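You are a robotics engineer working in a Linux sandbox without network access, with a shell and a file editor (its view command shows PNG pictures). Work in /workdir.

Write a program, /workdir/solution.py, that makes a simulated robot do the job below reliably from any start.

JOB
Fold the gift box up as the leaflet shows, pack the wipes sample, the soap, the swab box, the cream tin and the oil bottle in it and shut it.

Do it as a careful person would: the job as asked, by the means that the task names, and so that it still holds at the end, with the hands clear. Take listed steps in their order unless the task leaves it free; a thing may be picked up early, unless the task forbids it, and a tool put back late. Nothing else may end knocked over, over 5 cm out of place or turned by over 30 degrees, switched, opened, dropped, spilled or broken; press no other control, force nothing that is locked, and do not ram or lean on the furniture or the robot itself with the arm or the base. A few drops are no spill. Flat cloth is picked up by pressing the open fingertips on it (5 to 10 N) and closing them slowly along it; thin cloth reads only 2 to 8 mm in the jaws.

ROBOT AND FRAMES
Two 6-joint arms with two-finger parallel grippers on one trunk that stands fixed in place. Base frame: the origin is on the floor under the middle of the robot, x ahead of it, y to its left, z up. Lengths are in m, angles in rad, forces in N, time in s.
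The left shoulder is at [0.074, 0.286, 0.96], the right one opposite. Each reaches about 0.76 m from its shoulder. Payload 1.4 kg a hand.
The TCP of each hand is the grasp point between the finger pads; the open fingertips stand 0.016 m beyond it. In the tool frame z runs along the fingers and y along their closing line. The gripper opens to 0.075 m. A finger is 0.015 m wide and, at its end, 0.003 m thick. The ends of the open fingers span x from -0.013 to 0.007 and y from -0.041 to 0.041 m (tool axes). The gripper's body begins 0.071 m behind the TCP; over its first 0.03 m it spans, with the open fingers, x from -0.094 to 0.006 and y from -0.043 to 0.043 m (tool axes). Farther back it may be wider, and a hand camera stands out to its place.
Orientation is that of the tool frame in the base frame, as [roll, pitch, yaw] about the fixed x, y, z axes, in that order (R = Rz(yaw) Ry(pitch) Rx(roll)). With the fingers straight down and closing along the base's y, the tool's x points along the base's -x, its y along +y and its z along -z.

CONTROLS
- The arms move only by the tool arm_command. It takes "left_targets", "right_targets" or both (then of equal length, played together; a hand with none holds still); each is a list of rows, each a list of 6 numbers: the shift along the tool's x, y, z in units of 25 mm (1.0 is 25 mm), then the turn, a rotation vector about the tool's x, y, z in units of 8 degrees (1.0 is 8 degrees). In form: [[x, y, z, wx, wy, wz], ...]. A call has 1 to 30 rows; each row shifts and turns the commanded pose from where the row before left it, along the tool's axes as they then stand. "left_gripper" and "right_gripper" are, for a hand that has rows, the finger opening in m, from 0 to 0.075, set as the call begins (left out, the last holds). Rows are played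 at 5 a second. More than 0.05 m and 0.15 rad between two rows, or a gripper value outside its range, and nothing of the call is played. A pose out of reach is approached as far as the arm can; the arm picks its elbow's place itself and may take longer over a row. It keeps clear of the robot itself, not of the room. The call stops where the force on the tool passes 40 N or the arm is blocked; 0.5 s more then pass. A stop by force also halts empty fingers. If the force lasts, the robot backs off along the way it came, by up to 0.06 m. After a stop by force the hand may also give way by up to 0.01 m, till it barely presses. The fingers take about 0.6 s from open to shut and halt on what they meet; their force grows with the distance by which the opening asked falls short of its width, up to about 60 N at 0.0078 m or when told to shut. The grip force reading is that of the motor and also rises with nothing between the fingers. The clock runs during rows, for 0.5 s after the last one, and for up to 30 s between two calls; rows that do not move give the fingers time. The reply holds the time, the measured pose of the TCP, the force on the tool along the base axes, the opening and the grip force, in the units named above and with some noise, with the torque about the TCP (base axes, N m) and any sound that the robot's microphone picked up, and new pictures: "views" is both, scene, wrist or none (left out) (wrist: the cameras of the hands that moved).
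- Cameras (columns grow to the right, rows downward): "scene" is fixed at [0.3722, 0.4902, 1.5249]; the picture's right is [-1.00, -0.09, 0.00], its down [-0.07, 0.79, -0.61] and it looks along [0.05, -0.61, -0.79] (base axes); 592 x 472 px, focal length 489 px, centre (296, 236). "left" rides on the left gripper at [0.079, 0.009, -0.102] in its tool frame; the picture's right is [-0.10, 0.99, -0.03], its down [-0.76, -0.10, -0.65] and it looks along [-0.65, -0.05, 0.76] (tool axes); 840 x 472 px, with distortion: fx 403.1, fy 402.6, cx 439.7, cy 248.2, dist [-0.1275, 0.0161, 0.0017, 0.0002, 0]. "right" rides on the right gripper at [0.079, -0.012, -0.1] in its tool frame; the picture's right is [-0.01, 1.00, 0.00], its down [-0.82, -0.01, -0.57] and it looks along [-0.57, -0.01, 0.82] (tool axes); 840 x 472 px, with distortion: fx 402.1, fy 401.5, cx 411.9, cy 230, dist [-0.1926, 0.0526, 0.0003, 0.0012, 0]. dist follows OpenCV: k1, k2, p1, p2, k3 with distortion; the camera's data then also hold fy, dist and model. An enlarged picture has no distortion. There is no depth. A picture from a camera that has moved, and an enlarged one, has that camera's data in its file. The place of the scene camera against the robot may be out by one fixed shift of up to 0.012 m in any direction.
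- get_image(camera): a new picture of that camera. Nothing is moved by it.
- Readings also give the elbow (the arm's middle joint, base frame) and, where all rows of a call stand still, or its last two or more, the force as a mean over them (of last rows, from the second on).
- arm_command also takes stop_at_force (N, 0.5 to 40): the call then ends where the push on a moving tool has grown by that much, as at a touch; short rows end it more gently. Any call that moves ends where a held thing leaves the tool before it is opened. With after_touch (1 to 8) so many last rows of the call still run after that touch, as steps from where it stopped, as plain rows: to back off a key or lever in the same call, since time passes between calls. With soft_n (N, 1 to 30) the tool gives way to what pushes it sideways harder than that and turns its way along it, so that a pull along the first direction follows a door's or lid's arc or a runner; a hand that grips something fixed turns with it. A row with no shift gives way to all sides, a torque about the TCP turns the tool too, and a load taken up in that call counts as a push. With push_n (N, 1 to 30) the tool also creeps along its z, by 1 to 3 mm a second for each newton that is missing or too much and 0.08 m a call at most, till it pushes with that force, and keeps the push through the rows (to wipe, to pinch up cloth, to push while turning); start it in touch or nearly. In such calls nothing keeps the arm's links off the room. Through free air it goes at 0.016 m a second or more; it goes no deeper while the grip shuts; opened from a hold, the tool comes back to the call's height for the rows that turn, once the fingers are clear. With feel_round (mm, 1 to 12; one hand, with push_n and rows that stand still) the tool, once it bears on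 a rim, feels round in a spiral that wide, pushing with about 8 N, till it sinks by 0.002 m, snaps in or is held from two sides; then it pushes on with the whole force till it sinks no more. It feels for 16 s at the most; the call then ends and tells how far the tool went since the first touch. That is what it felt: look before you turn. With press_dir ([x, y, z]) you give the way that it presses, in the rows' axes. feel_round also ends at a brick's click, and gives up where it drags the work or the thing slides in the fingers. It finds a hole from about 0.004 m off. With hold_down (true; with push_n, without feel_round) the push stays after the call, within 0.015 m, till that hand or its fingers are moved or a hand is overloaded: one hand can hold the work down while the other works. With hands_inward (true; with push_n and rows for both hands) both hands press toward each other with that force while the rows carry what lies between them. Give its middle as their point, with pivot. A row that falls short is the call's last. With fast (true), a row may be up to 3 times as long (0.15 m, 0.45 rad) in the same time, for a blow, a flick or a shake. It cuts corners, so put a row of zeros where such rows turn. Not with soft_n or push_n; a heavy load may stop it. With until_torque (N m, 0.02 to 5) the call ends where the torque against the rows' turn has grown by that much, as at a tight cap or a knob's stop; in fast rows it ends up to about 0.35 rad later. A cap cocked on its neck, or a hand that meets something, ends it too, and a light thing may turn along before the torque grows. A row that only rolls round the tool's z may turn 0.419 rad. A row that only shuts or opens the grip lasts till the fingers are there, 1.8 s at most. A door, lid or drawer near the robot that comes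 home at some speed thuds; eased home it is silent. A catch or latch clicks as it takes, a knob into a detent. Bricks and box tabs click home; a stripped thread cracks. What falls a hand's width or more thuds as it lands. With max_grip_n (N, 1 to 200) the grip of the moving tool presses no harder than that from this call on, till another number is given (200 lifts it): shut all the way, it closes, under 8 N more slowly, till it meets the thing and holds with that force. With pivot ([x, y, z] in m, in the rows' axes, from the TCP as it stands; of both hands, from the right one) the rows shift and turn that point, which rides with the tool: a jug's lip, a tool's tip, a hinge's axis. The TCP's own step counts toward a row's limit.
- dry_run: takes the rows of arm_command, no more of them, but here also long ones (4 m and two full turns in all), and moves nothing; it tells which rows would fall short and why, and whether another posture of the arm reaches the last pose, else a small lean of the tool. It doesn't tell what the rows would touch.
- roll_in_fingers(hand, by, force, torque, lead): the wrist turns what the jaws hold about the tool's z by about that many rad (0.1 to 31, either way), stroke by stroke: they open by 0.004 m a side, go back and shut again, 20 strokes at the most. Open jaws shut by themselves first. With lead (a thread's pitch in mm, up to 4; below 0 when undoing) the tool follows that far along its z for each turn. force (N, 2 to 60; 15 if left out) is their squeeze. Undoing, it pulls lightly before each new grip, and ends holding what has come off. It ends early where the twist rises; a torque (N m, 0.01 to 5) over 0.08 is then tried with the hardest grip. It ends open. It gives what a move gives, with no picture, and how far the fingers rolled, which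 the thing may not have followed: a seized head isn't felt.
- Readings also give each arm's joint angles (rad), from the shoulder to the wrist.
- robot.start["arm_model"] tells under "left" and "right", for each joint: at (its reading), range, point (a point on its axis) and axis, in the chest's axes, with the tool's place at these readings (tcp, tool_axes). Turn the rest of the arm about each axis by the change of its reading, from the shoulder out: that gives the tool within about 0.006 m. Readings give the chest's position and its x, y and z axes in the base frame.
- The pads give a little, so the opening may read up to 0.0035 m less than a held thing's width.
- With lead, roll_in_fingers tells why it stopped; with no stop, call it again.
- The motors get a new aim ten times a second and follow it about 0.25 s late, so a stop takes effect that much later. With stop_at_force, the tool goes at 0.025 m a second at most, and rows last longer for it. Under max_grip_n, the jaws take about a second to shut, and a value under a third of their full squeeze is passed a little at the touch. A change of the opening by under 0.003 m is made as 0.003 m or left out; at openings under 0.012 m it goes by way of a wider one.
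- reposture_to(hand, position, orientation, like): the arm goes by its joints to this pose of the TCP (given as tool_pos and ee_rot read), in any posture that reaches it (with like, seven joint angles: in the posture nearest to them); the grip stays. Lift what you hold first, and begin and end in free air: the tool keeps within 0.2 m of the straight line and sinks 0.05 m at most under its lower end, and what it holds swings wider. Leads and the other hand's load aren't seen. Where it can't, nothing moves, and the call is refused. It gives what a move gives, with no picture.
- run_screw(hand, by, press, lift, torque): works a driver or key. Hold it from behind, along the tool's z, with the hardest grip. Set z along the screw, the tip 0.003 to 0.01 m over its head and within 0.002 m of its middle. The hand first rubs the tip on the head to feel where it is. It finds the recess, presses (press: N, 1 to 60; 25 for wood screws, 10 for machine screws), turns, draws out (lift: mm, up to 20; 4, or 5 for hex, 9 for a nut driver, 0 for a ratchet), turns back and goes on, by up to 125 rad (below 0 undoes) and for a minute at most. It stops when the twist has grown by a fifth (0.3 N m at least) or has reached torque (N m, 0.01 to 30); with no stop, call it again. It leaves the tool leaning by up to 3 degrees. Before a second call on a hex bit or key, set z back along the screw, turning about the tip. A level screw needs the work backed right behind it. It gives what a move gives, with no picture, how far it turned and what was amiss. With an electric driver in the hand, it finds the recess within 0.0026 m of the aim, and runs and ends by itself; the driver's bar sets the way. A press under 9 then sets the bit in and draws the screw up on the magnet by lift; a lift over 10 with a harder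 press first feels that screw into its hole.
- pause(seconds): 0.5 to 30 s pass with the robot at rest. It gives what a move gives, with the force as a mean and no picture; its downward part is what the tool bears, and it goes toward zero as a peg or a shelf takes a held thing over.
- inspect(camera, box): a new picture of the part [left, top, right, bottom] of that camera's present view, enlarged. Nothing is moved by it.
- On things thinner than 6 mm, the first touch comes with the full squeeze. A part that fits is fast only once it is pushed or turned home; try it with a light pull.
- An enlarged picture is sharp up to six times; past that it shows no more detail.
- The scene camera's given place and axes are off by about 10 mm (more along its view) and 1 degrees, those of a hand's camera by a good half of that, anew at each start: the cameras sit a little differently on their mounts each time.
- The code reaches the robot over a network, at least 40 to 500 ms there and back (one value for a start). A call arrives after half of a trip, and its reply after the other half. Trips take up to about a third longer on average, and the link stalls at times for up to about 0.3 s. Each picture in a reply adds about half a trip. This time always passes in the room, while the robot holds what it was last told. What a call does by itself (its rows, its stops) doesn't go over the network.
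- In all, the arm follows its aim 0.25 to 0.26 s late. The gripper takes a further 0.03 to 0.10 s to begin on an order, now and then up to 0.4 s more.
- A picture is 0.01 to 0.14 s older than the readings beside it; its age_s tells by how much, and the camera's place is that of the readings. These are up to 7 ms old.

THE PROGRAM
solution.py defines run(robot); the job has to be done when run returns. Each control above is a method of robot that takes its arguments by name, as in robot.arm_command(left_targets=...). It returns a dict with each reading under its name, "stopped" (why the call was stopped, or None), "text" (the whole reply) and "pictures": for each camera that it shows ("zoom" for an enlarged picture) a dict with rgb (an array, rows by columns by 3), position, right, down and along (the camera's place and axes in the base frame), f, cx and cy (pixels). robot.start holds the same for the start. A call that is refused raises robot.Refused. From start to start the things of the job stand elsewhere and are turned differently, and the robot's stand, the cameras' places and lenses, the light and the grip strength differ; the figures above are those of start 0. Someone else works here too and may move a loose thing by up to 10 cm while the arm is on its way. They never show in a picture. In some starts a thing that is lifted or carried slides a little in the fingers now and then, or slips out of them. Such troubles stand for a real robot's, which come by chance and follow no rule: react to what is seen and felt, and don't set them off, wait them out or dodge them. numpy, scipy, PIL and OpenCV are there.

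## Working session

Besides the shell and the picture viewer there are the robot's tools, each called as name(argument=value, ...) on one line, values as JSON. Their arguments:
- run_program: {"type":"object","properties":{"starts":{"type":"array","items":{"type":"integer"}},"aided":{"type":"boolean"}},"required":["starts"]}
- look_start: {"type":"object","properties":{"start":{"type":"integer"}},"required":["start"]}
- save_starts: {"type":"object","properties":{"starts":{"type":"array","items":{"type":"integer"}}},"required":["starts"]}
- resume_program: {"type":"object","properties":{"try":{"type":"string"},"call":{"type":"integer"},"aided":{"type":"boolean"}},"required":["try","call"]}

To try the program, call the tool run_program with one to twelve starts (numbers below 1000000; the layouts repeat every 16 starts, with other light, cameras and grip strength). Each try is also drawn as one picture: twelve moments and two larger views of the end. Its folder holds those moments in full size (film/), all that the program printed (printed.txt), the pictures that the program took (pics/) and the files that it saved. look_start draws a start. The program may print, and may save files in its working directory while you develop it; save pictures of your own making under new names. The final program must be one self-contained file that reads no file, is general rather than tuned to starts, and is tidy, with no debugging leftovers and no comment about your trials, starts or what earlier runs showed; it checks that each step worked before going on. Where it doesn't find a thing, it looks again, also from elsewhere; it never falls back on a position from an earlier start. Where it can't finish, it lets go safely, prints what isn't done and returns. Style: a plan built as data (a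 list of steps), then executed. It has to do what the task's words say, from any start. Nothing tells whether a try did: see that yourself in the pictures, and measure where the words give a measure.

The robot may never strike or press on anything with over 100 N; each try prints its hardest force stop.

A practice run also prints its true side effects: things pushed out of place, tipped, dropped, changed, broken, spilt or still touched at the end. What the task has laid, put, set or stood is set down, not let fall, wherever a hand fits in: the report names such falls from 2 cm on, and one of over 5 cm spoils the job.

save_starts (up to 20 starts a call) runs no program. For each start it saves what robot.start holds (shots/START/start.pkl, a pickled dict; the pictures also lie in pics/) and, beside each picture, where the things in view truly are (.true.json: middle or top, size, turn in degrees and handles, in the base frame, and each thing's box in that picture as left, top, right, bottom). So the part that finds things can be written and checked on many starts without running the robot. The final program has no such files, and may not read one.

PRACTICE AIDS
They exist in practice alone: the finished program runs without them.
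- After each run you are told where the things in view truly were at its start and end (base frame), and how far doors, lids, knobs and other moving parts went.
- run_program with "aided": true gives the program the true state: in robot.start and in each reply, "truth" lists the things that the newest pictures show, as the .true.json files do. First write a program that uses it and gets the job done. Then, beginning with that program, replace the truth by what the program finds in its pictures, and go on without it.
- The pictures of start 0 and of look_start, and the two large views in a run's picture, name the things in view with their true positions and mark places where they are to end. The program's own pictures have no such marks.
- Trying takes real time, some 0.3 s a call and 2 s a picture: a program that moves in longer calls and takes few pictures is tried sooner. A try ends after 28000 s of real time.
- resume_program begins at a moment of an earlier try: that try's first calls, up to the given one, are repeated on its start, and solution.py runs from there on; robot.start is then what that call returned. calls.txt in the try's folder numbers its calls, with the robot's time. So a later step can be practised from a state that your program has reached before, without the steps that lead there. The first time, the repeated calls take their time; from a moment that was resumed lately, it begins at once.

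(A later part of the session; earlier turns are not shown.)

```bash
cd /workdir && sed -n 620,1110p dev/sol.py
```

```text
    values = least_squares(misfit, np.zeros(40), loss='soft_l1', f_scale=2, max_nfev=25).x
    misfit(values)
    return place + values[36:39], height + values[39]


# ---------------------------------------------------------------- the room

FINGER_HEIGHTS, FINGER_THICKNESS = [0, 12, 25, 42, 68], [2.5, 3.7, 5, 10, 22]
TALLEST = 320


def finger_width(height):
    return 12 + .91 * height


def hand_points(opening):
    """Points on the hull of the hand."""
    fingers = [(side * min(43, opening / 2 + thickness), 6 - share * finger_width(z), z)
               for z, thickness in zip(FINGER_HEIGHTS, FINGER_THICKNESS) for side in (-1, 1) for share in (0, .5, 1)]
    return np.array([*fingers, *product((-43, 0, 43), (-94, -44, 6), (87, 125)),
                     *product((-30, 30), (-74, -14), (165, 215)), *product((-18, 18), (65, 100), (108, 140))])


def grown(image, margin):
    return cv2.dilate(image.astype(np.float32), disc(margin / CELL))


def stamp(image, points, value):
    corners = np.rint((points[:, :2] - MAP_CORNER)[:, ::-1] / CELL).astype(np.int32)
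    return cv2.fillPoly(image, [corners], float(value))


def empty_map():
    return np.zeros(MAP_XY.shape[:2], np.float32)


def marked(points):
    mask = empty_map() > 0
    mask[cells_of(points)] = True
    return mask


def distance_to(mask):
    return np.minimum(cv2.distanceTransform(np.uint8(~mask), cv2.DIST_L2, 3), 99) * CELL


class Relief:
    """Tells how far points are from the things that stand on the table."""

    def __init__(self, table, heights):
        beside = np.array([distance_to(heights > z) for z in range(0, 400, 10)]) ** 2
        squares = np.minimum(beside, 80 ** 2)
        for layers in range(1, 9):
            np.minimum(squares[layers:], beside[:-layers] + (10 * layers - 10) ** 2, out=squares[layers:])
        self.table, self.gaps = table, np.sqrt(squares)

    def gap(self, points):
        layer = np.clip((points[..., 2] - self.table) // 10, 0, len(self.gaps) - 1).astype(int)
        return self.gaps[(layer, *cells_of(points))]


def in_sight(view, hand_poses, points):
    """Which of the points the hand camera of this view would show, clear of the open fingers."""
    local = carry(inv(hand_poses), points)
    camera = inv(view.read) @ view.given
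    return sample(unmasked(view), view.project(local, camera), 0) > .5


def unmasked(view):
    """An image that is 0 where a hand camera sees its own hand."""
    mask = np.ones(view.rgb.shape[:2], np.float32)
    fingers = [[(side * (view.opening / 2 + x), y, z) for z, thickness in ((-5, 3), (42, 10), (68, 22), (85, 24))
                for x in (-5, thickness + 5) for y in (10, 2 - finger_width(z))] for side in (-1, 1)]
    for part in (*fingers, list(product((-45, 0, 45), (-30, -10, 10), (64, 75)))):
        pixels = view.project(np.array(part), inv(view.read) @ view.given)
        cv2.fillConvexPoly(mask, cv2.convexHull(pixels[~np.isnan(pixels[:, 0])].astype(np.int32)), 0)
    return mask


def tints(view, blur=.8):
    """An image of red less green, green less blue and brightness. The camera's own fingers tell its cast, and are NaN."""
    image, hand = view.log_colours(blur) @ np.float32([[1, 0, 1 / 3], [-1, 1, 1 / 3], [0, -1, 1 / 3]]), unmasked(view) == 0
    image[..., :2] -= np.median(image[hand & (image[..., 2] <= np.median(image[hand, 2])), :2], 0) - [.02, .01]
    image[hand] = np.nan
    return image


def behind_trunk(camera, points):
    """Which of the points the robot's trunk hides from a camera at this place."""
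    hidden = np.zeros(points.shape[:-1], bool)
    for height in (825, 890):
        cross = points + (camera - points) * ((height - points[..., 2:]) / (camera[2] - points[..., 2:]))
        hidden |= (cross[..., 0] < 180) & (np.abs(cross[..., 1]) < 390) & (camera[2] > height)
    return hidden


def shadowed(camera, points, balls):
    """Which of the points an arm hides from a camera at this place."""
    rays = (points - camera) / norm(points - camera)[:, None]
    along = (balls - camera) @ rays.T
    aside = np.sqrt(np.maximum(norm(balls - camera)[..., None] ** 2 - along ** 2, 0))
    return ((aside < BALL_RADII[:, None] + 15) & (along > 0) & (along < norm(points - camera))).any(-2)


def behind_robot(view, points):
    return behind_trunk(view.pose[:3, 3], points) | shadowed(view.pose[:3, 3], points, view.other_arm)


def shrunk(mask, margin):
    return grown(~mask, margin) == 0


def cast_down(view, points, table):
    """Where the view shows these points against the table."""
    eye = view.pose[:3, 3]
    return eye + (points - eye) * (eye[2] - table) / (eye[2] - points[..., 2:])


BLIND, BARE, DARK, TAKEN = range(4)


def table_votes(view, table, known, bodies):
    """What the view shows on each cell; it is BARE with the colour of the known cells, or behind one of the bodies."""
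    seen = from_above(view, tints(view, 1.5), table)
    shown = ~np.isnan(seen[..., 0])
    shown[shown] = ~behind_robot(view, np.c_[MAP_XY[shown], np.full(shown.sum(), table)])
    if (shown & known).sum() < 150:
        return empty_map() + BLIND
    seen -= np.median(seen[shown & known], 0)
    covered = empty_map()
    for points in bodies:
        stamp(covered, cv2.convexHull(np.float32(cast_down(view, points, table)[:, :2]))[:, 0], 1)
    alike = (norm(seen[..., :2]) < .06) & (seen[..., 2] < .22)
    return np.select([~shown, grown(covered, 10) > 0, seen[..., 2] < -.45, alike], [BLIND, BARE, DARK, BARE], TAKEN)


def table_top(edges, gains, middle):
    """The table's cells and its yaw; its front and its right end are drawn along the edges and round the most gain."""
    best = -np.inf,
    for yaw in np.arange(-45, 45, .5):
        depth, run = np.moveaxis(np.clip((MAP_XY - middle) @ rz(yaw)[:2, :2] // CELL + 200, 0, 399).astype(int), -1, 0)
        facing, gain = (np.bincount((400 * depth + run).ravel(), values.ravel(), 400 ** 2).reshape(400, 400)[260::-1, 300::-1]
                        for values in (edges.real * cos(2 * yaw) + edges.imag * sin(2 * yaw), gains))
        sums = (facing.cumsum(1) - facing.cumsum(0) + gain.cumsum(0).cumsum(1) / 150)[72:, 130:]
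        if sums.max() > best[0]:
            front, end = np.subtract([188, 170], np.unravel_index(sums.argmax(), sums.shape))
            best = sums.max(), (depth > front) & (run > end), yaw
    return best[1:]


def leaning_board(cells):
    """The heights over these cells of a board that leans back from their longest straight front edge."""
    depths = MAP_XY[cells] @ rz(np.arange(-45, 46, 3))[:, :2, 0].T
    depths -= np.percentile(depths, 1, 0)
    return np.clip(45 + 2.5 * depths[:, (depths < 15).sum(0).argmax()], 45, TALLEST)


def map_room(views, table, blank, bodies):
    """How far each cell lies within the table, and how tall things other than the bodies stand on it."""
    votes = np.array([table_votes(view, table, grown(blank, 45) > grown(blank, 15), bodies) for view in views])
    looks, covered = (votes != BLIND).sum(0), grown(blank, 10) > 0
    bare = grown(shrunk((votes == BARE).sum(0) > .4 * looks, 5), 5) > 0
    in_shade = ((votes == DARK).sum(0) > .3 * looks) & (MAP_XY[..., 0] < 280)
    edges = sum(edges_of(from_above(view, view.log_colours(1.5), table), .05) * shrunk(vote != BLIND, 10)
                for view, vote in zip(views, votes)) * ~covered / (looks + 1)
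    top, yaw = table_top(edges, np.select([covered | (looks == 0), bare, in_shade], [0, 1, -.4], -1.5), MAP_XY[covered].mean(0))
    support, leftward = distance_to(~top) - distance_to(top), MAP_XY @ rz(yaw)[:2, 1]
    for points in bodies:
        in_shade |= distance_to(marked(points)) < 42
    things = grown(shrunk((support > 20) & ~bare & ~covered & ~in_shade & (looks > 0), 5), 5) > 0
    heights = things * np.minimum(support + 10, TALLEST)
    for height in (200, 140, 100, 60, 35):
        seen_through = empty_map()
        for view, vote in zip(views, votes):
            if view.pose[2, 3] > table + height + 30:
                ground = cast_down(view, np.dstack([MAP_XY, empty_map() + table + height]), table)
                seen_through += (bare & (vote == BARE))[cells_of(ground)]
        heights[(heights > height) & (seen_through > 0)] = height
    count, labels, stats, _ = cv2.connectedComponentsWithStats(np.uint8(things))
    for label in range(1, count):
        if stats[label, cv2.CC_STAT_AREA] * CELL ** 2 > 12000 and MAP_XY[labels == label, 0].mean() > 480:
            large = np.maximum.accumulate(labels == label, 0)
            leaflet = large & (leftward < leftward[top].min() + 540)
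            heights[large] = TALLEST
            if leaflet.sum() * CELL ** 2 > 30000:
                heights[leaflet] = leaning_board(leaflet)
    heights = np.maximum(heights, 95 * (top & (leftward > leftward[covered].max() + 105)))
    heights[(looks == 0) & (MAP_XY[..., 0] > 260) & top & ~covered] = 170
    return support, heights


def card_level(view):
    """An image that is above 0 on the pink card and below it on most else; NaN on the camera's own fingers."""
    if view.hand:
        return tints(view) @ np.float32([1, -1, 0]) - .15
    pink, levels = view.pinkness(), np.arange(-.3, .65, .02)
    counts = np.convolve(np.histogram(pink[::3, ::3], levels)[0], np.hanning(9), 'same')
    return pink - np.float32(levels[(counts[:-19] * (counts[19:] + 300)).argmax()] + .21)


def find_blank(views, table):
    """Rough x, y and yaw of the flat blank, and how well it matches. Dark things may stand in front of it."""
    votes = []
    for view in views:
        card, light = (from_above(view, image, table) for image in (card_level(view), view.brightness()))
        lit = light > np.nanpercentile(np.append(light, 0), 80) - .55
        votes.append(np.nan_to_num(np.clip(card / .1, -1, 1)) * (lit | (card > .1)))
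    votes = np.sum(votes, 0) / np.maximum(np.abs(votes).sum(0), 1)
    return best_match(2 * votes, 0 * votes, MAP_XY, BLANK, range(-180, 180, 3), 20)


# ---------------------------------------------------------------- the folded box in pictures
# A state of the box is its x, y and yaw, then the angles of its panels.

def make_edges():
    """Points along the cut edges and creases: their panel, the panel beyond or else -1, their place and outward normal."""
    columns = []
    for i, (name, panel) in enumerate(PANELS.items()):
        points, normals = along_edges(panel.outline, 9, 2.5)
        beyond = np.full(len(points), -1)
        for j, (key, other) in enumerate(PANELS.items()):
            if other.parent == name or key == panel.parent:
                beyond[((points + normals + [0, 0, 1]) @ bounds(other.outline).T < 0).all(1)] = j
        points[(points[:, 1] < -157) & (np.abs(np.abs(points[:, 0]) - 67) < 17), 1] = BLANK[:, 1].min()
        columns.append([column[beyond < i] for column in (np.full(len(points), i), beyond, points, normals)])
    return [np.concatenate(column) for column in zip(*columns)]


EDGE_PANELS, EDGE_BEYOND, EDGE_POINTS, EDGE_NORMALS = make_edges()


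def edge_points(frames):
    own = frames[..., EDGE_PANELS, :3, :]
    return own[..., 0] * EDGE_POINTS[:, :1] + own[..., 1] * EDGE_POINTS[:, 1:2] + own[..., 3]


@dataclass
class Edges:
    """The edge points in sight. `clarity` tells how clear an edge shows at each of some `steps` across it from the `pixels`."""
    chosen: np.ndarray
    pixels: np.ndarray
    steps: np.ndarray
    weights: np.ndarray
    clarity: np.ndarray

    @property
    def cut(self):
        return EDGE_BEYOND[self.chosen] < 0

    @property
    def backing(self):
        return np.clip(self.clarity.max(1) / .35 - 1.1, -1, 1)


class Sight:
    """Compares a view with the box, wherever its panels are placed."""

    def __init__(self, view, probes):
        self.view, self.eye, self.shift = view, view.pose[:3, 3], np.zeros(2)
        self.image = np.dstack([card_level(view), view.brightness()])
        votes = np.clip(sample(cv2.blur(self.image[..., 0], (3, 3)), view.project(probes)) / .08, -1, 1)
        shown = ~np.isnan(votes) & ~behind_robot(view, probes)
        self.probes, self.votes = self.eye + 9 * (probes[shown] - self.eye), votes[shown]

    def overlap(self, frames):
        return self.votes @ behind_panels(self.eye, self.probes, frames)

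    def edges(self, frames, reach):
        points = edge_points(frames)
        chosen = np.flatnonzero(~behind_panels(self.eye, points, frames) & ~behind_robot(self.view, points))
        points, own, cut = points[chosen], frames[EDGE_PANELS[chosen], :3], EDGE_BEYOND[chosen] < 0
        normals = (own[..., :3] * EDGE_NORMALS[chosen, None]).sum(2)
        ups, distances = np.array([own[..., 2], frames[EDGE_BEYOND[chosen], :3, 2] * ~cut[:, None]]), norm(self.eye - points)
        facing = ((self.eye - points) * ups).sum(2) / distances
        rounding = facing[0] * facing[1] < 0
        face_shown = np.clip((np.abs(facing[0]) - .07) / .1, ~cut, 1)
        cut_shown = np.clip(((self.eye - points) * normals).sum(1) / distances / .3 - 1, 0, cut)
        points = points + HALF_BOARD * (np.sign(facing)[..., None] * ups).sum(0) * np.where(cut, 1, .8 * ~rounding)[:, None]
        pixels, ahead = self.view.project(np.array([points, points + np.cross(ups[0], normals)]))
        lengths, scales = norm(ahead - pixels), self.view.focal[0] / distances
        out = (ahead - pixels)[:, ::-1] * [-1, 1] * (np.sign(facing[0]) / lengths)[:, None]
        pixels, steps = pixels + self.shift + out * (HALF_BOARD * scales * rounding)[:, None], out * np.maximum(.7 * scales, 1)[:, None]
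        card, light = sample(self.image, pixels[:, None] + steps[:, None] * np.arange(-reach - 2, reach + 3)[:, None]).T
        drop, change = card[:-4] + card[1:-3] - card[3:-1] - card[4:], np.abs(light[1:-3] - light[3:-1])
        on_card = np.clip(np.minimum(card[:-4], card[4:]) / .1, 0, 1)
        clarity = (np.maximum(drop, drop * (face_shown - 1)) / .5 + np.minimum(change / .25, .8) * on_card * (1 - .5 * cut_shown)).T
        weights = np.minimum(lengths, 1.3) * np.maximum(face_shown, .6 * cut_shown)
        good = ~np.isnan(clarity).any(1) & ((ups[0] * ups[1]).sum(1) < cos(25))
        return Edges(*(column[good] for column in (chosen, pixels, steps, weights, clarity)))

    def match(self, frames):
        """Grows with the card that is covered and the edges that are met, each once; edges that are missing lower it."""
        edges = self.edges(frames, 2)
        gains = edges.weights * edges.backing
        patches = np.int32(np.abs(edges.pixels + edges.steps * (edges.clarity.argmax(1)[:, None] - 2)) // 12 @ [1, 100])
        return (.3 * self.overlap(frames) + np.minimum(np.bincount(patches, np.maximum(gains, 0)), 1).sum()
                + np.minimum(gains, 0) @ np.where(edges.cut, 1, .3))


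SHIFTS = np.pad(sorted(product((0, -1, 1), (0, -1, 1), (0, -.4, .4)), key=norm), ((0, 0), (0, len(FLAT))))
KIN = np.array([[any(hangs_on(name, root) and hangs_on(other, root) for root in FLAT) for name in FLAT] for other in FLAT])


class BoxFit:
    """Seeks the state of the box that agrees with some views, beginning at likely ones, of which the first is the likeliest."""

    def __init__(self, views, table, likely, chance, scatter=35):
        self.table, self.likely = table, np.array(likely)
        self.worked = np.ptp(self.likely, axis=0)[3:] > 0
        self.spreads = np.r_[20, 20, 10, np.select([self.worked, KIN @ self.worked], [6, 2.5], .8)]
        probes = chance.normal(chance.choice(edge_points(self.frames(self.likely)).reshape(-1, 3), 2500), scatter)
        self.sights = [Sight(view, probes) for view in views]

    def frames(self, states):
        x, y, yaw, *angles = np.moveaxis(states, -1, 0)
        return placed_panels(at(x, y, self.table) @ rz(yaw), dict(zip(FLAT, angles)))

    def surprise(self, states):
        return np.abs(states - np.clip(states, self.likely.min(0), self.likely.max(0)))[..., 3:]

    def rating(self, states, measure=Sight.match):
        doubt = np.minimum(self.surprise(states), 15) @ self.spreads[3:] ** -.7 + np.abs(states - self.likely[0])[:, 3:].sum(1) / 20
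        return [sum(measure(sight, frames) for sight in self.sights) for frames in self.frames(states)] - doubt

    def slid(self, state):
        """The state, slid to where the box covers most card."""
        for step in (24, 8, 3):
            for _ in range(8):
                best = self.rating(state + step * SHIFTS, Sight.overlap).argmax()
                state = state + step * SHIFTS[best]
                if not best:
                    break
        return state

    def swung(self, state, index):
        """The state with one of its angles at its best."""
        states = np.tile(state, (47, 1))
        states[:, index] = (state[index] + 2) % 3 - 2 + 3 * np.arange(len(states))
        return states[self.rating(states).argmax()]

    def polished(self, state):
        """The state whose edges lie best on those seen, and the spreads that are left. Each view may shift a little."""
        start, count, views = state, len(state), len(self.sights)
        stiffness = np.r_[self.spreads + np.r_[0, 0, 0, self.surprise(state) / 4], [2.5] * 2 * views] ** -2.
        for sight in self.sights:
            sight.shift = np.zeros(2)
        for reach in (8, 5, 3):
            frames = self.frames(state + .1 * np.eye(count + 1, count, -1))
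            points, across, columns = edge_points(frames), np.arange(-reach, reach + 1), []
            for sight, own in zip(self.sights, np.eye(views)):
                edges = sight.edges(frames[0], reach)
                peak = (edges.clarity * (1 - .4 * (across / reach) ** 2)).argmax(1)
                around = edges.clarity ** 2 * (np.abs(across - across[peak, None]) < 2) + 1e-9
                out = edges.steps / norm(edges.steps)[:, None] ** 2
                moved = (sight.view.project(points[:, edges.chosen]) * out).sum(-1)
                columns.append((np.c_[np.nan_to_num(10 * (moved[1:] - moved[0]).T), np.kron(own, out)], around @ across / around.sum(1),
                                edges.weights * np.clip(edges.clarity.max(1) - .3, 0, .7)))
            rows, offsets, weights = map(np.concatenate, zip(*columns))
            change, back = np.zeros(len(stiffness)), np.concatenate([start - state, *(-sight.shift for sight in self.sights)])
            for scale in reach / np.arange(1, 5):
                weighted = rows.T * weights / (1 + ((offsets - rows @ change) / scale) ** 2) / 3
                covariance = inv(weighted @ rows + np.diag(stiffness))
                change = covariance @ (weighted @ offsets + stiffness * back)
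            state = state + change[:count]
            for sight, shift in zip(self.sights, change[count:].reshape(-1, 2)):
                sight.shift += shift
        return state, np.sqrt(np.diag(covariance)[:count])

    def edges(self, state):
        return [sight.edges(self.frames(state), 2) for sight in self.sights]

    def doubtful(self, state):
        """The panels whose cut edges are partly not to be seen where they should be."""
        balance = sum(np.bincount(EDGE_PANELS[edges.chosen], edges.weights * edges.cut * (edges.backing - .3), len(PANELS))
                      for edges in self.edges(state))
        return [name for name, value in zip(PANELS, balance) if value < -2]

    def agreement(self, state):
        """1 where all edges in sight are to be seen, -1 where none are."""
        weights, backing = map(np.concatenate, zip(*(
            (edges.weights * np.where(edges.cut, 1, .3), edges.backing) for edges in self.edges(state))))
        return weights @ backing / (weights.sum() + 3)

    def settled(self, state):
        """The rating, the state and its spreads, once no panel swings to a better angle."""
        state, spreads = self.polished(self.slid(state))
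        for _ in range(3):
            former, doubtful = state, self.doubtful(state)
            for i, name in enumerate(FLAT):
                if self.worked[i] or any(hangs_on(other, name) for other in doubtful):
                    state = self.swung(state, 3 + i)
            state, spreads = self.polished(self.slid(state) if np.abs(state - former).max() > 10 else state)
            if np.abs(state - former).max() < 3:
                break
        return self.rating(state[None])[0], state, spreads

    def best(self):
        """How well the best state agrees with the views, that state, and whether all in it is plain to see and no surprise."""
        _, state, _ = max(map(self.settled, np.unique(self.likely, axis=0)), key=lambda found: found[0])
        state, spreads = self.polished(state)
        return self.agreement(state), state, self.surprise(state).max() < 9 and not self.doubtful(state) and min(spreads[3:][self.worked], default=0) < 3

    def roughly(self):
        """The place, far around the likely ones and at any yaw, where the box covers most card."""
        moves = np.pad(list(product(range(-160, 161, 40), range(-160, 161, 40), range(-180, 180, 20))), ((0, 0), (0, len(FLAT))))
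        states = self.likely.mean(0) + moves
        states = np.array([self.slid(state) for state in states[np.argsort(-self.rating(states, Sight.overlap))[:10]]])
        return states[self.rating(states, Sight.overlap).argmax(), :3]


# ---------------------------------------------------------------- the gifts

@dataclass
class Gift:
    """`slot` is its x, y and yaw in the box, `brim` the height of its outline, `tint` its colour or None for white."""
    size: tuple
    brim: float
    slot: tuple
    tint: tuple
    hue_leeway: float
    outline: np.ndarray = None

    def __post_init__(self):
        if self.outline is None:
            self.outline = mirrored([(1, -1), (1, 1)]) * self.size[:2] / 2

    @property
    def points(self):
        return np.array([(x, y, z) for z in (0, self.size[2]) for x, y in self.outline])

    @property
    def round(self):
        return self.size[0] == self.size[1]

    @property
    def held(self):
        """The openings of a hand that holds it, also when it lay on its side."""
        return self.size[2] - 5, self.size[1] + 4

    def shift(self, start, end):
        """The change of x, y and yaw between two of its places, but for turns that make no difference."""
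        x, y, yaw = np.subtract(end, start)
        return np.array([x, y, 0 if self.round else wrap(2 * yaw) / 2])

    def gap(self, points):
        """How far these points, given in its own frame, are from it."""
        return norm(np.maximum(np.abs(points) - np.multiply(self.size, [.5, .5, 1]), 0))


GIFTS = {
    'wipes sample': Gift((72, 52, 22), 14, (-77, 3, 90), (-.05, .39), .1),
    'soap': Gift((60, 40, 20), 19, (-11, -23, 0), (.055, .38), .1),
    'swab box': Gift((70, 34, 18), 17, (-4, 30, 0), (-.2, -.15), .15),
    'cream tin': Gift((48, 48, 18), 18, (72, 27, 90), None, 0, rz(np.arange(0, 360, 20))[:, :2, 0] * 22),
    'oil bottle': Gift((76, 34, 18), 14, (66, -25, 0), (.28, .35), .15, mirrored([(17, -38), (17, 22), (8, 24), (8, 38)])[::-1, ::-1]),
}


def gift_votes(gift, seen, cell):
    """For the tints on a grid: up to 1 where they look like the gift, down to -1 where they do not."""
    tint, light = np.nan_to_num(seen[..., :2]), np.nan_to_num(seen[..., 2], nan=9)
    surroundings = cv2.morphologyEx(light, cv2.MORPH_OPEN, np.ones((int(30 / cell) * 2 + 1,) * 2))
    votes = white = np.clip(np.minimum((.11 - norm(tint)) / .04, (light - surroundings - .14) / .08), -1, 1)
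    if gift.tint:
        along, across = np.moveaxis(tint @ rz(atan2(*gift.tint[::-1]))[:2, :2], -1, 0)
        votes = np.clip(np.minimum((along / norm(gift.tint) - .5) / .2, 1.1) - (across / gift.hue_leeway) ** 2, -1, 1)
        votes = np.where(cv2.dilate(np.uint8(votes > .5), disc(16 / cell)), np.maximum(votes, white), votes)
    votes = cv2.morphologyEx(np.where(light < 9, votes, -1), cv2.MORPH_CLOSE, disc(5 / cell))
    return np.where(light < 9, votes, np.nan)


def spot_gift(gift, images, table, grid, yaws, hidden, taken):
    """The place on the grid where the (view, tints) best show the gift, and how well they do."""
    points, cell = np.dstack([grid, np.full(grid.shape[:2], table + 12)]), grid[1, 0, 0] - grid[0, 0, 0]
    votes, edges, weights = 0, 0, .03
    for view, image in images:
        foot, top = (from_above(view, image, table + z, grid) for z in (4, gift.brim))
        vote = np.min([gift_votes(gift, seen, cell) for seen in ([foot, top] if gift.tint else [top])], 0)
        shown = ~np.isnan(vote)
        shown[shown] = ~hidden(view, points[shown])
        distance = norm(points - view.pose[:3, 3])
        weight = shown * ((view.pose[2, 3] - table) / distance) ** 3 * np.minimum(view.focal[0] / distance, 1.5)
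        votes, edges, weights = votes + np.nan_to_num(vote) * weight, edges + edges_of(top, .045) * weight, weights + weight
    free = ~taken[cells_of(grid)]
    return best_match(np.where(free, votes / weights, -1), free * edges / weights, grid, gift.outline, [0] if gift.round else yaws, 8)


def grid_round(place, reach, cell):
    steps = np.arange(-reach, reach + 1, cell)
    return place[:2] + np.stack(np.meshgrid(steps, steps, indexing='ij'), -1)
```

```bash
cd /workdir && cat src/f_ops.py
```

```text
# ---------------------------------------------------------------- knacks
# A knack is a list of moves in the box's frame. `spin` (0 or 180) tells which way round the hand is.

@dataclass
class Key:
    """A pose of the hand and the load that it exerts; the force acts at `point`, else between the fingertips."""
    pose: np.ndarray
    force: tuple = (0, 0, 0)
    moment: tuple = (0, 0, 0)
    point: tuple = None

    def placed(self, frame):
        lever = np.zeros(3) if self.point is None else self.point - self.pose[:3, 3]
        return Key(frame @ self.pose, frame[:3, :3] @ self.force, frame[:3, :3] @ (self.moment + np.cross(lever, self.force)))


@dataclass
class Move:
    """Keys for one call, left out where `unless` says so. Afterward the opening lies within `holds` and `check` is met.

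    The move may `arrive` from afar, end `exactly` in free air, hold `loosely`, end early where the card `snaps` over,
    or end in a grip that `locates` the box.
    """
    hand: str
    frame: np.ndarray
    keys: list
    opening: float = None
    squeeze: float = 200
    stride: float = 20
    swing: float = 5.7
    wait: float = 0
    holds: tuple = None
    loosely: bool = False
    exactly: bool = False
    snaps: bool = False
    locates: bool = False
    arrive: bool = False
    unless: callable = None
    check: callable = None
    together: 'Move' = None

    def __post_init__(self):
        self.keys, self.frame = [key.placed(self.frame) for key in self.keys], at()


def down(force):
    return 0, 0, -force


def inward(moment):
    """The moment that folds a panel, in the frame of its crease."""
    return 0, -moment, 0


def ramp(value, full):
    return float(np.clip(value / full, 0, 1))


def arrive(hand, frame, pose, opening):
    return Move(hand, frame, [Key(pose)], opening, arrive=True)


def reach_in(hand, pose, opening, start=52, exactly=False):
    """Moves that bring the hand to a pose along its fingers, slowly at the end."""
    keys = [Key(at(z=z)) for z in (38, 28, 20, 13, 7, 3, 0) + (0, 0, 0) * exactly]
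    return [arrive(hand, pose, at(z=start), opening), Move(hand, pose, keys, exactly=exactly)]


def along_crease(name, x, y):
    """Where along a panel's crease this point of the flat blank lies."""
    return carry(FROM_CREASE[name], [[x, y, 0]])[0, 1]


def breadth(name, angles=FLAT):
    """How far a panel reaches from its crease, with all that is in line with it."""
    names = [name]
    for other in FLAT:
        if PANELS[other].parent in names and angles[other] < 25:
            names.append(other)
    return max(carry(FROM_CREASE[name], PANEL_POINTS[other])[:, 0].max() for other in names)


def resistance(bend):
    """The share of its greatest moment with which a crease resists."""
    return np.interp(bend, [0, 15, 45, 90], [0, 1, .85, .6])


def nip_ear(angles, ear, hand, spin):
    """Bends a flat ear up: one fingertip stands behind its crease, the other finger rolls its edge up."""
    behind, press, top = 11, 21, 34
    span = behind + breadth(ear)
    frame = crease(ear, angles) @ at(y=along_crease(ear, np.sign(PANELS[ear].hinge[0]) * (148 if 'back' in ear else 142), 0))
    stand = (-behind, 0, HALF_BOARD)

    def key(lean, opening, rise=0, force=0, moment=0):
        pose = at(z=rise) @ at(*stand) @ ry(lean) @ at(opening / 2 + 1) @ rz(spin)
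        return Key(pose, (-.27 * force, 0, -force), inward(moment), stand)

    landing = ((13, 0), (6, 0), (2.5, 0), (0, 2), (0, 6), (0, 11), (0, 16), (0, press))
    return [
        arrive(hand, frame, key(3, span + 5, 35).pose, span + 5),
        Move(hand, frame, [key(3.6, span + 5, *step) for step in landing]),
        Move(hand, frame, [key(3.6, span - 2, 0, press)] * 6, opening=0, squeeze=16),
        Move(hand, frame, [key(-lean, span - 2, 0, press, 120 * ramp(lean, 15)) for lean in (8, 16, 24, top)], swing=1.2, holds=(45, 72)),
        Move(hand, frame, [key(-top, span - 2, *step) for step in (*landing[::-1], (45, 0))], opening=75)]


def lever_side(angles, ear, hand, spin, tilt, top=64):
    """Starts a side wall's fold, holding its raised ear by the edges.

    It lets go while the side is still steep, or the inner fingertip would open into the slit beside the ear and stick there.
    """
    side = PANELS[ear].parent
    frame = crease(side) @ at(y=along_crease(side, 0, np.sign(PANELS[ear].hinge[1]) * (35 + breadth(ear))))

    def key(angle, load=0, out=0):
        pose = at(z=5 * ramp(angle, 16)) @ ry(-angle) @ at(23.3, 0, 2.8 + abs(tilt) / 20 + out) @ rz(spin) @ rx(-tilt)
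        return Key(pose, down(.5 * load), inward(220 * load))

    release = .68 * top
    return [
        *reach_in(hand, frame @ key(0, 0, -2.5).pose, 56),
        Move(hand, frame, [key(0)] * 5, opening=0, squeeze=22, holds=(33, 44)),
        Move(hand, frame, [key(angle, ramp(angle + 4, 20)) for angle in np.linspace(0, top, 13)], swing=3, wait=4),
        Move(hand, frame, [key(top + (release - top) * ease, 1 - .6 * ease) for ease in np.linspace(.25, 1, 4)]),
        Move(hand, frame, [key(release, 0, out) for out in (1, 2, 3, 22)] + [key(0, 0, 30), key(0, 0, 55)], opening=48)]


def clamp_over(angles, name, hand, spin, lean, tilt, goal, moment, press, wait, depth=8, squeeze=55, exactly=False):
    """Straddles a half-raised panel, shuts the fingers on its faces and leans it inward."""
    frame = crease(name, angles)
    raised = atan2(frame[2, 0], frame[2, 2])
    frame, start = frame @ ry(raised), angles[name] + raised
    lean = min(lean, 90 - start)
    outer = breadth(name) * cos(lean + start) + 9
    depth = max(depth, ((outer + 3) * sin(lean) + 1.5 - frame[2, 3]) / cos(lean)) + abs(tilt) / 9
    grip = breadth(name) * (1 - sin(lean + start)) + depth
    inner = depth * cos(lean + start) / sin(lean + start) - 11
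    astride = ry(lean) @ at((outer + inner) / 2, 0, depth) @ rz(spin) @ rx(-tilt)

    def key(angle, share=1, out=0):
        load = share * resistance(angle - start)
        return Key(ry(-angle) @ at(grip + out) @ ry(90) @ rz(spin) @ rx(-tilt), down(press * load), inward(moment * load), (0, 0, 0))

    return [
        *reach_in(hand, frame @ astride, outer - inner, breadth(name) + 15, exactly),
        Move(hand, frame, [key(90 - lean, 0)] * (9 if exactly else 4) + [key(90 - lean)], opening=0, squeeze=squeeze, stride=4, holds=(.8, 9)),
        Move(hand, frame, [key(angle) for angle in np.linspace(90 - lean, goal, 12)], wait=wait, loosely=True),
        Move(hand, frame, [key(goal - 30 * ease, 1 - ease) for ease in (.25, .5, .75, 1)], loosely=True),
        Move(hand, frame, [key(goal - 30, 0)] * 2 + [key(goal - 30, 0, 60)], opening=25)]


def sweep_over(angles, name, hand, spin, tilt, goal, wait):
    """Creases a half-raised panel of the lid: one fingertip stands on the lid, the other lays the panel over."""
    frame, stand = crease(name), np.array([-50, 0, HALF_BOARD])

    def step(angle, loads, wait=0, lead=0):
        x, _, z = carry(ry(-angle), [[27, 0, -HALF_BOARD]])[0] - stand
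        opening = np.hypot(x, z) - 1
        pose = at(*stand) @ ry(-atan2(z, x)) @ at(opening / 2 + 1, 0, abs(tilt) / 9) @ rz(spin) @ rx(-tilt)
        return Move(hand, frame, [Key(at(z=rise) @ pose, (-lead, 0, -force)) for rise, force in loads], opening, stride=10, wait=wait)

    above = step(30, [(crease(name, angles)[2, 3] + 55, 0)])
    return [
        arrive(hand, at(), above.keys[0].pose, above.opening),
        step(30, [(7, 0), (2, 0), (0, 3), (0, 18)]),
        *(step(angle, [(0, 18)], lead=4) for angle in (55, 70, 84, 97, 110, 123, 138)),
        step(goal, [(0, 18)] * 2, wait, 2),
        step(125, [(0, 8)] * 2),
        step(80, [(0, 3), (0, 0), (above.keys[0].pose[2, 3], 0)])]


def leaning(heading, lean, spin):
    """The hand's turn when it leans toward this heading."""
    return rz(heading) @ ry(lean) @ rz(spin)


def hold_down(hand, spot, stance, press=16):
    """Presses on a spot of the box with shut fingers; the last move ends this."""
    frame = at(*spot)
    keys = [Key(at(z=rise) @ stance, down(force)) for rise, force in
            ((17, 0), (7, 0), (2, 0), (0, .2 * press), (0, .55 * press), (0, .8 * press), (0, press))]
    above = stance @ at(z=75)
    return [arrive(hand, frame, above, 0), Move(hand, frame, keys), Move(hand, frame, [keys[4], keys[2], Key(above)])]


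def ear_grip(angles, ear, spin, angle, spare):
    """The pose, in the frame of its crease, of a hand that holds an ear from above, `spare` farther out than need be."""
    upright = rx(-90 * np.sign(crease(ear, angles)[2, 1])) @ rz(90 + spin)
    reach, depth = (24, 7) if upright[0, 1] < 0 else (35, 4)
    return ry(-angle) @ at(reach + spare) @ upright @ at(z=spare / 2 - depth)


def twist_ear(angles, ear, hand, spin, goal=158, wait=16, press=3):
    """Takes the ear of a standing side by its faces, from above, and turns it inward."""
    frame, start = crease(ear, angles), angles[ear]

    def key(angle, load=0, rise=0):
        pose = ear_grip(angles, ear, spin, angle, 10) @ at(z=rise)
        return Key(pose, -frame[2, :3] * press * load, inward(130 * load), (0, 0, 0))

    back = max(start, .62 * goal) if goal > start else goal + 15
    return [
        *reach_in(hand, frame @ key(start).pose, 26),
        Move(hand, frame, [key(start)] * 3, opening=0, squeeze=40, holds=(.8, 6)),
        Move(hand, frame, [key(angle, ramp(angle - start, 20)) for angle in np.linspace(start, goal, 20)], swing=8.3, wait=wait, loosely=True),
        Move(hand, frame, [key(goal + (back - goal) * ease, 1 - ease) for ease in np.linspace(.125, 1, 8)], swing=8.3, loosely=True),
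        Move(hand, frame, [key(back)] * 2 + [key(back, 0, 55)], opening=22)]


def tip_box(angles, ear, hand, spin, top, wait=4):
    """Starts the fold of the front or back wall: holding an ear, it tips the box over that wall's crease."""
    hinge = crease('front wall' if 'front' in ear else 'back wall')
    grip = inv(hinge) @ crease(ear, angles) @ ear_grip(angles, ear, spin, angles[ear], 0)
    square = {**angles, PANELS[ear].parent: 85}
    held = inv(hinge) @ crease(ear, square) @ ear_grip(square, ear, spin, 85, 0)

    def key(angle, load):
        return Key(ry(angle) @ blend(grip, held, ramp(angle, 30)), down(9 * load), inward(-330 * load), (0, held[1, 3], 0))

    return [
        *reach_in(hand, hinge @ grip, 26),
        Move(hand, hinge, [Key(grip)] * 3, opening=0, holds=(.8, 6)),
        Move(hand, hinge, [key(angle, ramp(angle + 4, 20)) for angle in np.linspace(0, top, 13)], swing=4, wait=wait),
        Move(hand, hinge, [key(top * (1 - ease), max(0, 1 - 2 * ease)) for ease in np.linspace(.1, 1, 10)], swing=4),
        Move(hand, hinge, [Key(grip)] * 2 + [Key(grip @ at(z=55))], opening=22)]


SHUT_FINGERS = np.array([(side * np.interp(z, FINGER_HEIGHTS, FINGER_THICKNESS), 6 - share * finger_width(z), z)
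                         for z in range(0, 70, 2) for side in (-1, 1) for share in np.linspace(0, 1, 7)])


def push_on(angles, name, reach, stance, moment):
    """The key at which the shut fingers fold a panel by its outer face, their tips that far from its crease."""
    face = crease(name, angles) @ ry(-angles[name])
    cloud = SHUT_FINGERS @ (face[:3, :3].T @ stance[:3, :3]).T + [reach, 0, 0]
    cloud = cloud[(cloud[:, 0] > 0) & (cloud[:, 0] < breadth(name, angles))]
    touch = cloud[cloud[:, 2].argmax()]
    tip, point = carry(face, [[reach, 0, -HALF_BOARD - touch[2]], [*touch[:2], -HALF_BOARD]])
    pose = at(*tip) @ stance @ at(z=max(0, 9 - tip[2]) / stance[2, 2])
    return Key(pose, face[:3, 2] * moment / max(touch[0], .8 * reach), point=point)


def push_up(angles, name, hand, spin, veer, goal, reach, moment, wait):
    """Gets shut fingers under a wall and pushes it up, while the floor is held down."""
    heading = PANELS[name].heading + veer

    def key(angle, share):
        return push_on({**angles, name: angle}, name, reach, leaning(heading, 45, spin), moment * share * resistance(angle - angles[name]))

    keys = [key(angle, 1) for angle in np.linspace(np.clip(angles[name] - 8, 8, 60), goal, 20)]
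    entry = at(*rz(heading)[:3, 0] * 55) @ keys[0].pose
    back = [key(goal * (1 - .6 * ease), max(0, 1 - 1.3 * ease)) for ease in (.2, .4, .6, .8, 1)]
    return [
        arrive(hand, at(), at(z=60) @ entry, 0),
        Move(hand, at(), [Key(at(z=6) @ entry), *keys], wait=wait),
        Move(hand, at(), back + [Key(at(*crease(name)[:2, 0] * out, rise) @ back[-1].pose) for out, rise in ((15, 0), (50, 40))])]


def shut_lid(angles, hand, spin, tilt):
    """One finger pushes the lid over; the other gets behind the back wall and backs the box while the flap is tucked."""
    def key(wall, lid, moment=0, lean=45, backing=0, rise=0):
        face = crease('lid', {**FLAT, 'back wall': wall}) @ ry(-lid)
        tip = carry(face, [[66, 0, -HALF_BOARD - rise]])[0]
        return Key(at(*tip) @ leaning(90, lean, 0) @ at(38.5) @ rz(spin) @ rx(-tilt), face[:3, 2] * moment / 66 - [0, backing, 0], point=tip)

    start, backing = angles['back wall'], flap_moment(angles, FLAP_TUCKED) / 27
    entry = key(start - 14, angles['lid'])
    move = partial(Move, hand, at(), stride=8)
    return [
        arrive(hand, at(), at(0, 70, 50) @ entry.pose, 75),
        move([entry] + [key(start + (90 - start) * share, angles['lid'] + 6 * share, 110 * share) for share in (0, .33, .67, 1)]
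             + [key(90, lid, moment, backing=.7) for lid, moment in ((20, 300), (35, 270), (50, 240)) if lid > angles['lid'] + 10]
             + [key(90, 61, 200, 38)], wait=3),
        move([key(90, 61, 180, 38, backing)]),
        move([key(90, 71, 250, 33, backing), key(90, 81, 400, 27, backing)], stride=5, wait=.6),
        move([key(90, 83, 400, 26)]),
        move([key(90, 90, 450, 18), key(90, 90, 900, 15)], wait=20),
        move([key(90, 90, 200, 15), key(90, 90, 0, 12, rise=10), key(90, 90, 0, 12, rise=80)], stride=20)]


FLAP_TUCKED = 114


def flap_moment(angles, angle):
    return float(np.clip(4 * (angle - angles['flap']), 0, 165))


def tuck_flap(angles, hand, veer):
    """Steadies the front wall while the lid comes over, then bends the flap and leads it down inside that wall."""
    def key(lid, flap):
        return push_on({**FLAT, 'back wall': 90, 'lid': lid, 'flap': flap}, 'flap', 25, leaning(veer - 90, 25, 90), flap_moment(angles, flap))

    keys = [key(61, flap) for flap in np.linspace(min(angles['flap'], 90) - 20, FLAP_TUCKED, 6)]
    inside = key(80, FLAP_TUCKED)
    return [
        *hold_down(hand, (0, -49, 52), leaning(veer - 90, 50, 90), 13),
        Move(hand, at(), [Key(keys[0].pose @ at(z=30)), keys[0]]),
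        Move(hand, at(), keys[1:], stride=8),
        Move(hand, at(), keys[-1:], exactly=True),
        Move(hand, at(), [key(71, FLAP_TUCKED), inside], stride=5),
        Move(hand, at(), [Key(at(0, -14, 2) @ inside.pose), Key(at(0, -60, 70) @ inside.pose)])]


def latched(job):
    return job.driver.clicks > 1


def seat_tabs(hand, spin, tilt):
    """Presses on the inner edge of the front wall's top, and again beside that if the tabs have not clicked home."""
    def key(rise, force=0, along=0):
        return Key(at(-6.5, along, 48 + rise) @ rx(-tilt) @ rz(spin), (-.12 * force, 0, -force))

    move = partial(Move, hand, crease('front wall'), stride=10)
    return [
        arrive(hand, crease('front wall'), key(25).pose, 0),
        move([key(10)] * 3, exactly=True),
        move([key(4), key(0), key(0, 3), key(0, 22)], wait=5),
        *(move([key(0, 3, last), key(12, 0, last), key(12, 0, along), key(4, 0, along), key(0, 3, along), key(0, 24, along)],
               wait=4, unless=latched) for last, along in ((0, 20), (20, -20))),
        move([key(0, 3), key(20), key(50)], stride=16)]


def tuck_front(angles, hand, spin, last_spin, tilt):
    """Rolls the front wall up and over the ears, pinches the inner wall to it and strokes the tabs into their slots.

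    The wall must not be pushed past upright: it would turn the ears in, and they would prop the inner wall.
    The press on the inner wall is eased as soon as it yields, or the finger would strike the floor.
    """
    def key(inside, height, opening=10, lean=0, push=0, press=0):
        tip = (-inside, 0, height)
        return Key(at(*tip) @ ry(lean) @ at(opening / 2) @ rz(spin) @ rx(-tilt), (-push, 0, -press), point=tip)

    def below(height):
        return lambda job: job.tips(hand)[2] < job.table + height

    def pinched(job):
        return job.driver.opening(hand) < 10

    def presses(fastest):
        return [move([key(36, 30, 40, 13, -2, press)], stride=3 if i else 20, wait=1.5 if i else 4, snaps=True,
                     unless=lambda job, i=i: below(19)(job) or i and job.sunk > fastest) for i, press in enumerate(np.arange(11, 22, 1.2))]

    move = partial(Move, hand, crease('front wall'), stride=8, loosely=True)
    wide = 45 if angles['wall top'] + angles['inner wall'] < 85 else 60
    raising = [key(26 - out, 71 - out / 5, wide, 46, 3 * ramp(45 - out, 40)) for out in (65, 55, 45, 35, 25, 15, 7, 0)]
    low, high = key(8, 4), key(8, 24)
    bite = [move([low], wait=5, unless=pinched),
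            move([key(20, 4, 28, 1, 0, 4)] * 3, 28, unless=pinched),
            move([key(14, 4, 18, 1, 0, 2)] * 2 + [key(8, 4, press=-4)] * 4, 0, wait=2, unless=pinched)]
    stroke = [move([key(8, 12)] * 2 + [key(8, 24, press=-4)] * 2 + [high], 13, unless=latched),
              move([high] * 4, 0, unless=latched),
              move([high] * 2, 6.5, unless=latched),
              move([key(8, 24, press=12)] + [key(8, 14, press=25)] * 8 + [key(8, 14)], unless=latched)]
    return [
        arrive(hand, crease('front wall'), key(-70, 90, wide, 46).pose, wide),
        move([key(-55, 58, wide, 46)] * 3, stride=20, exactly=True),
        move(raising),
        move([key(31, 64, 45, 37, 1.5, 1.5), key(36, 55, 45, 27, .5, 4)], 45, swing=4),
        move([key(38, 45, 45, 20, -1, 7), key(38, 37, 45, 16, -1, 11)], stride=4, wait=1, check=below(42)),
        move([key(36, 30, 40, 13, -2, 10)], 40, stride=3, snaps=True),
        *presses(1.6), *presses(2.5), *presses(99),
        move([key(28, 15, 35, 10, 0, 6)] * 3, 34, 50, check=below(19)),
        move([key(25, 13, 28, 8, 0, 5)] * 3, 27, 50),
        move([key(19, 11, 21, 5, 0, 4)] * 3, 18, 50, holds=(7, 29)),
        move([key(26, 11, 28, 4, 0, 4)] * 2 + [key(26, 4, 28, 2, 0, 5)] * 3, 28),
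        move([key(16, 4, 18, 1, 0, 2)] * 2 + [low] * 4, 0, wait=1.5),
        *bite * 3,
        move([low], holds=(6, 12), locates=True),
        *stroke * 3,
        move([key(8, 14)] * 2 + [key(8, 62)], 18, stride=20),
        *seat_tabs(hand, last_spin, tilt * cos(spin))]


def slide_box(angles, wall, hand, spin, tilt, way):
    """Takes a standing side from above and slides the box through the poses of the way."""
    grip = crease(wall) @ at(z=26) @ rz(spin) @ rx(-tilt)
    astride = at(*crease(wall)[:2, 0] * 38 * cos(angles[wall])) @ grip
    return [
        *reach_in(hand, astride, 30),
        Move(hand, grip, [Key(at())] * 3, opening=0, squeeze=25, stride=5, holds=(.8, 14)),
        Move(hand, at(), [Key(pose @ grip) for pose in [*way, way[-1]]], stride=16, swing=4),
        Move(hand, way[-1] @ astride, [Key(at())] * 2 + [Key(at(z=55))], opening=30)]


def drag_blank(hand, y, spin, way):
    """Presses the open fingertips on the flat blank and drags it through the poses of the way."""
    stand = at(0, y, 2 * HALF_BOARD) @ rz(spin)
    pull = 3 * way[-1][:3, 3] / max(norm(way[-1][:3, 3]), 1) + down(6)
    return [
        *reach_in(hand, stand, 75),
        Move(hand, at(), [Key(stand, down(3)), Key(stand, down(6))] + [Key(pose @ stand, pull) for pose in [*way, way[-1]]], stride=12),
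        Move(hand, way[-1] @ stand, [Key(at(), down(3)), Key(at()), Key(at(z=55))])]


def grasp_of(gift, spin, tilt, step):
    """The hand's pose at a gift; one open fingertip stands `step` higher than the other."""
    lean = np.degrees(np.arcsin(step / (gift.size[1] + 22)))
    return at(z=5 + abs(tilt) / 9 + abs(step) / 4) @ rz(90 + spin) @ ry(lean) @ rx(-tilt)


def drag_gift(gift, shift, hand, stance):
    """Presses the shut fingers on a gift and drags it by this shift; the frame has the table's axes."""
    top = np.array([*shift / norm(shift) * -3, gift.size[2] + 2])
    start, end = (hold_down(hand, top + [*shift * share, 0], stance, 5) for share in (0, 1))
    return [*start[:2], Move(hand, at(*shift), [Key(at(*top) @ stance, (*shift / norm(shift) * 2, -5))], stride=10), end[2]]


def take(gift, hand, spin, tilt, step):
    grasp, width = grasp_of(gift, spin, tilt, step), gift.size[1]
    return [
        *reach_in(hand, grasp, width + 22, exactly=True),
        Move(hand, at(), [Key(grasp)] * 5, opening=0, squeeze=8, holds=gift.held),
        Move(hand, at(), [Key(at(z=65) @ grasp)], holds=gift.held)]


def put(gift, hand, spin, tilt, step=0, frame=at()):
    grasp, width = grasp_of(gift, spin, tilt, step), gift.size[1]
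    return [
        Move(hand, frame, [Key(at(z=65) @ grasp)], holds=gift.held, arrive=True),
        Move(hand, frame, [Key(at(z=z) @ grasp) for z in (30, 18, 9, 4, 1)] + [Key(grasp, down(1.5))], holds=gift.held),
        Move(hand, frame, [Key(grasp)] * 3 + [Key(at(z=70) @ grasp)], opening=width + 6)]
```

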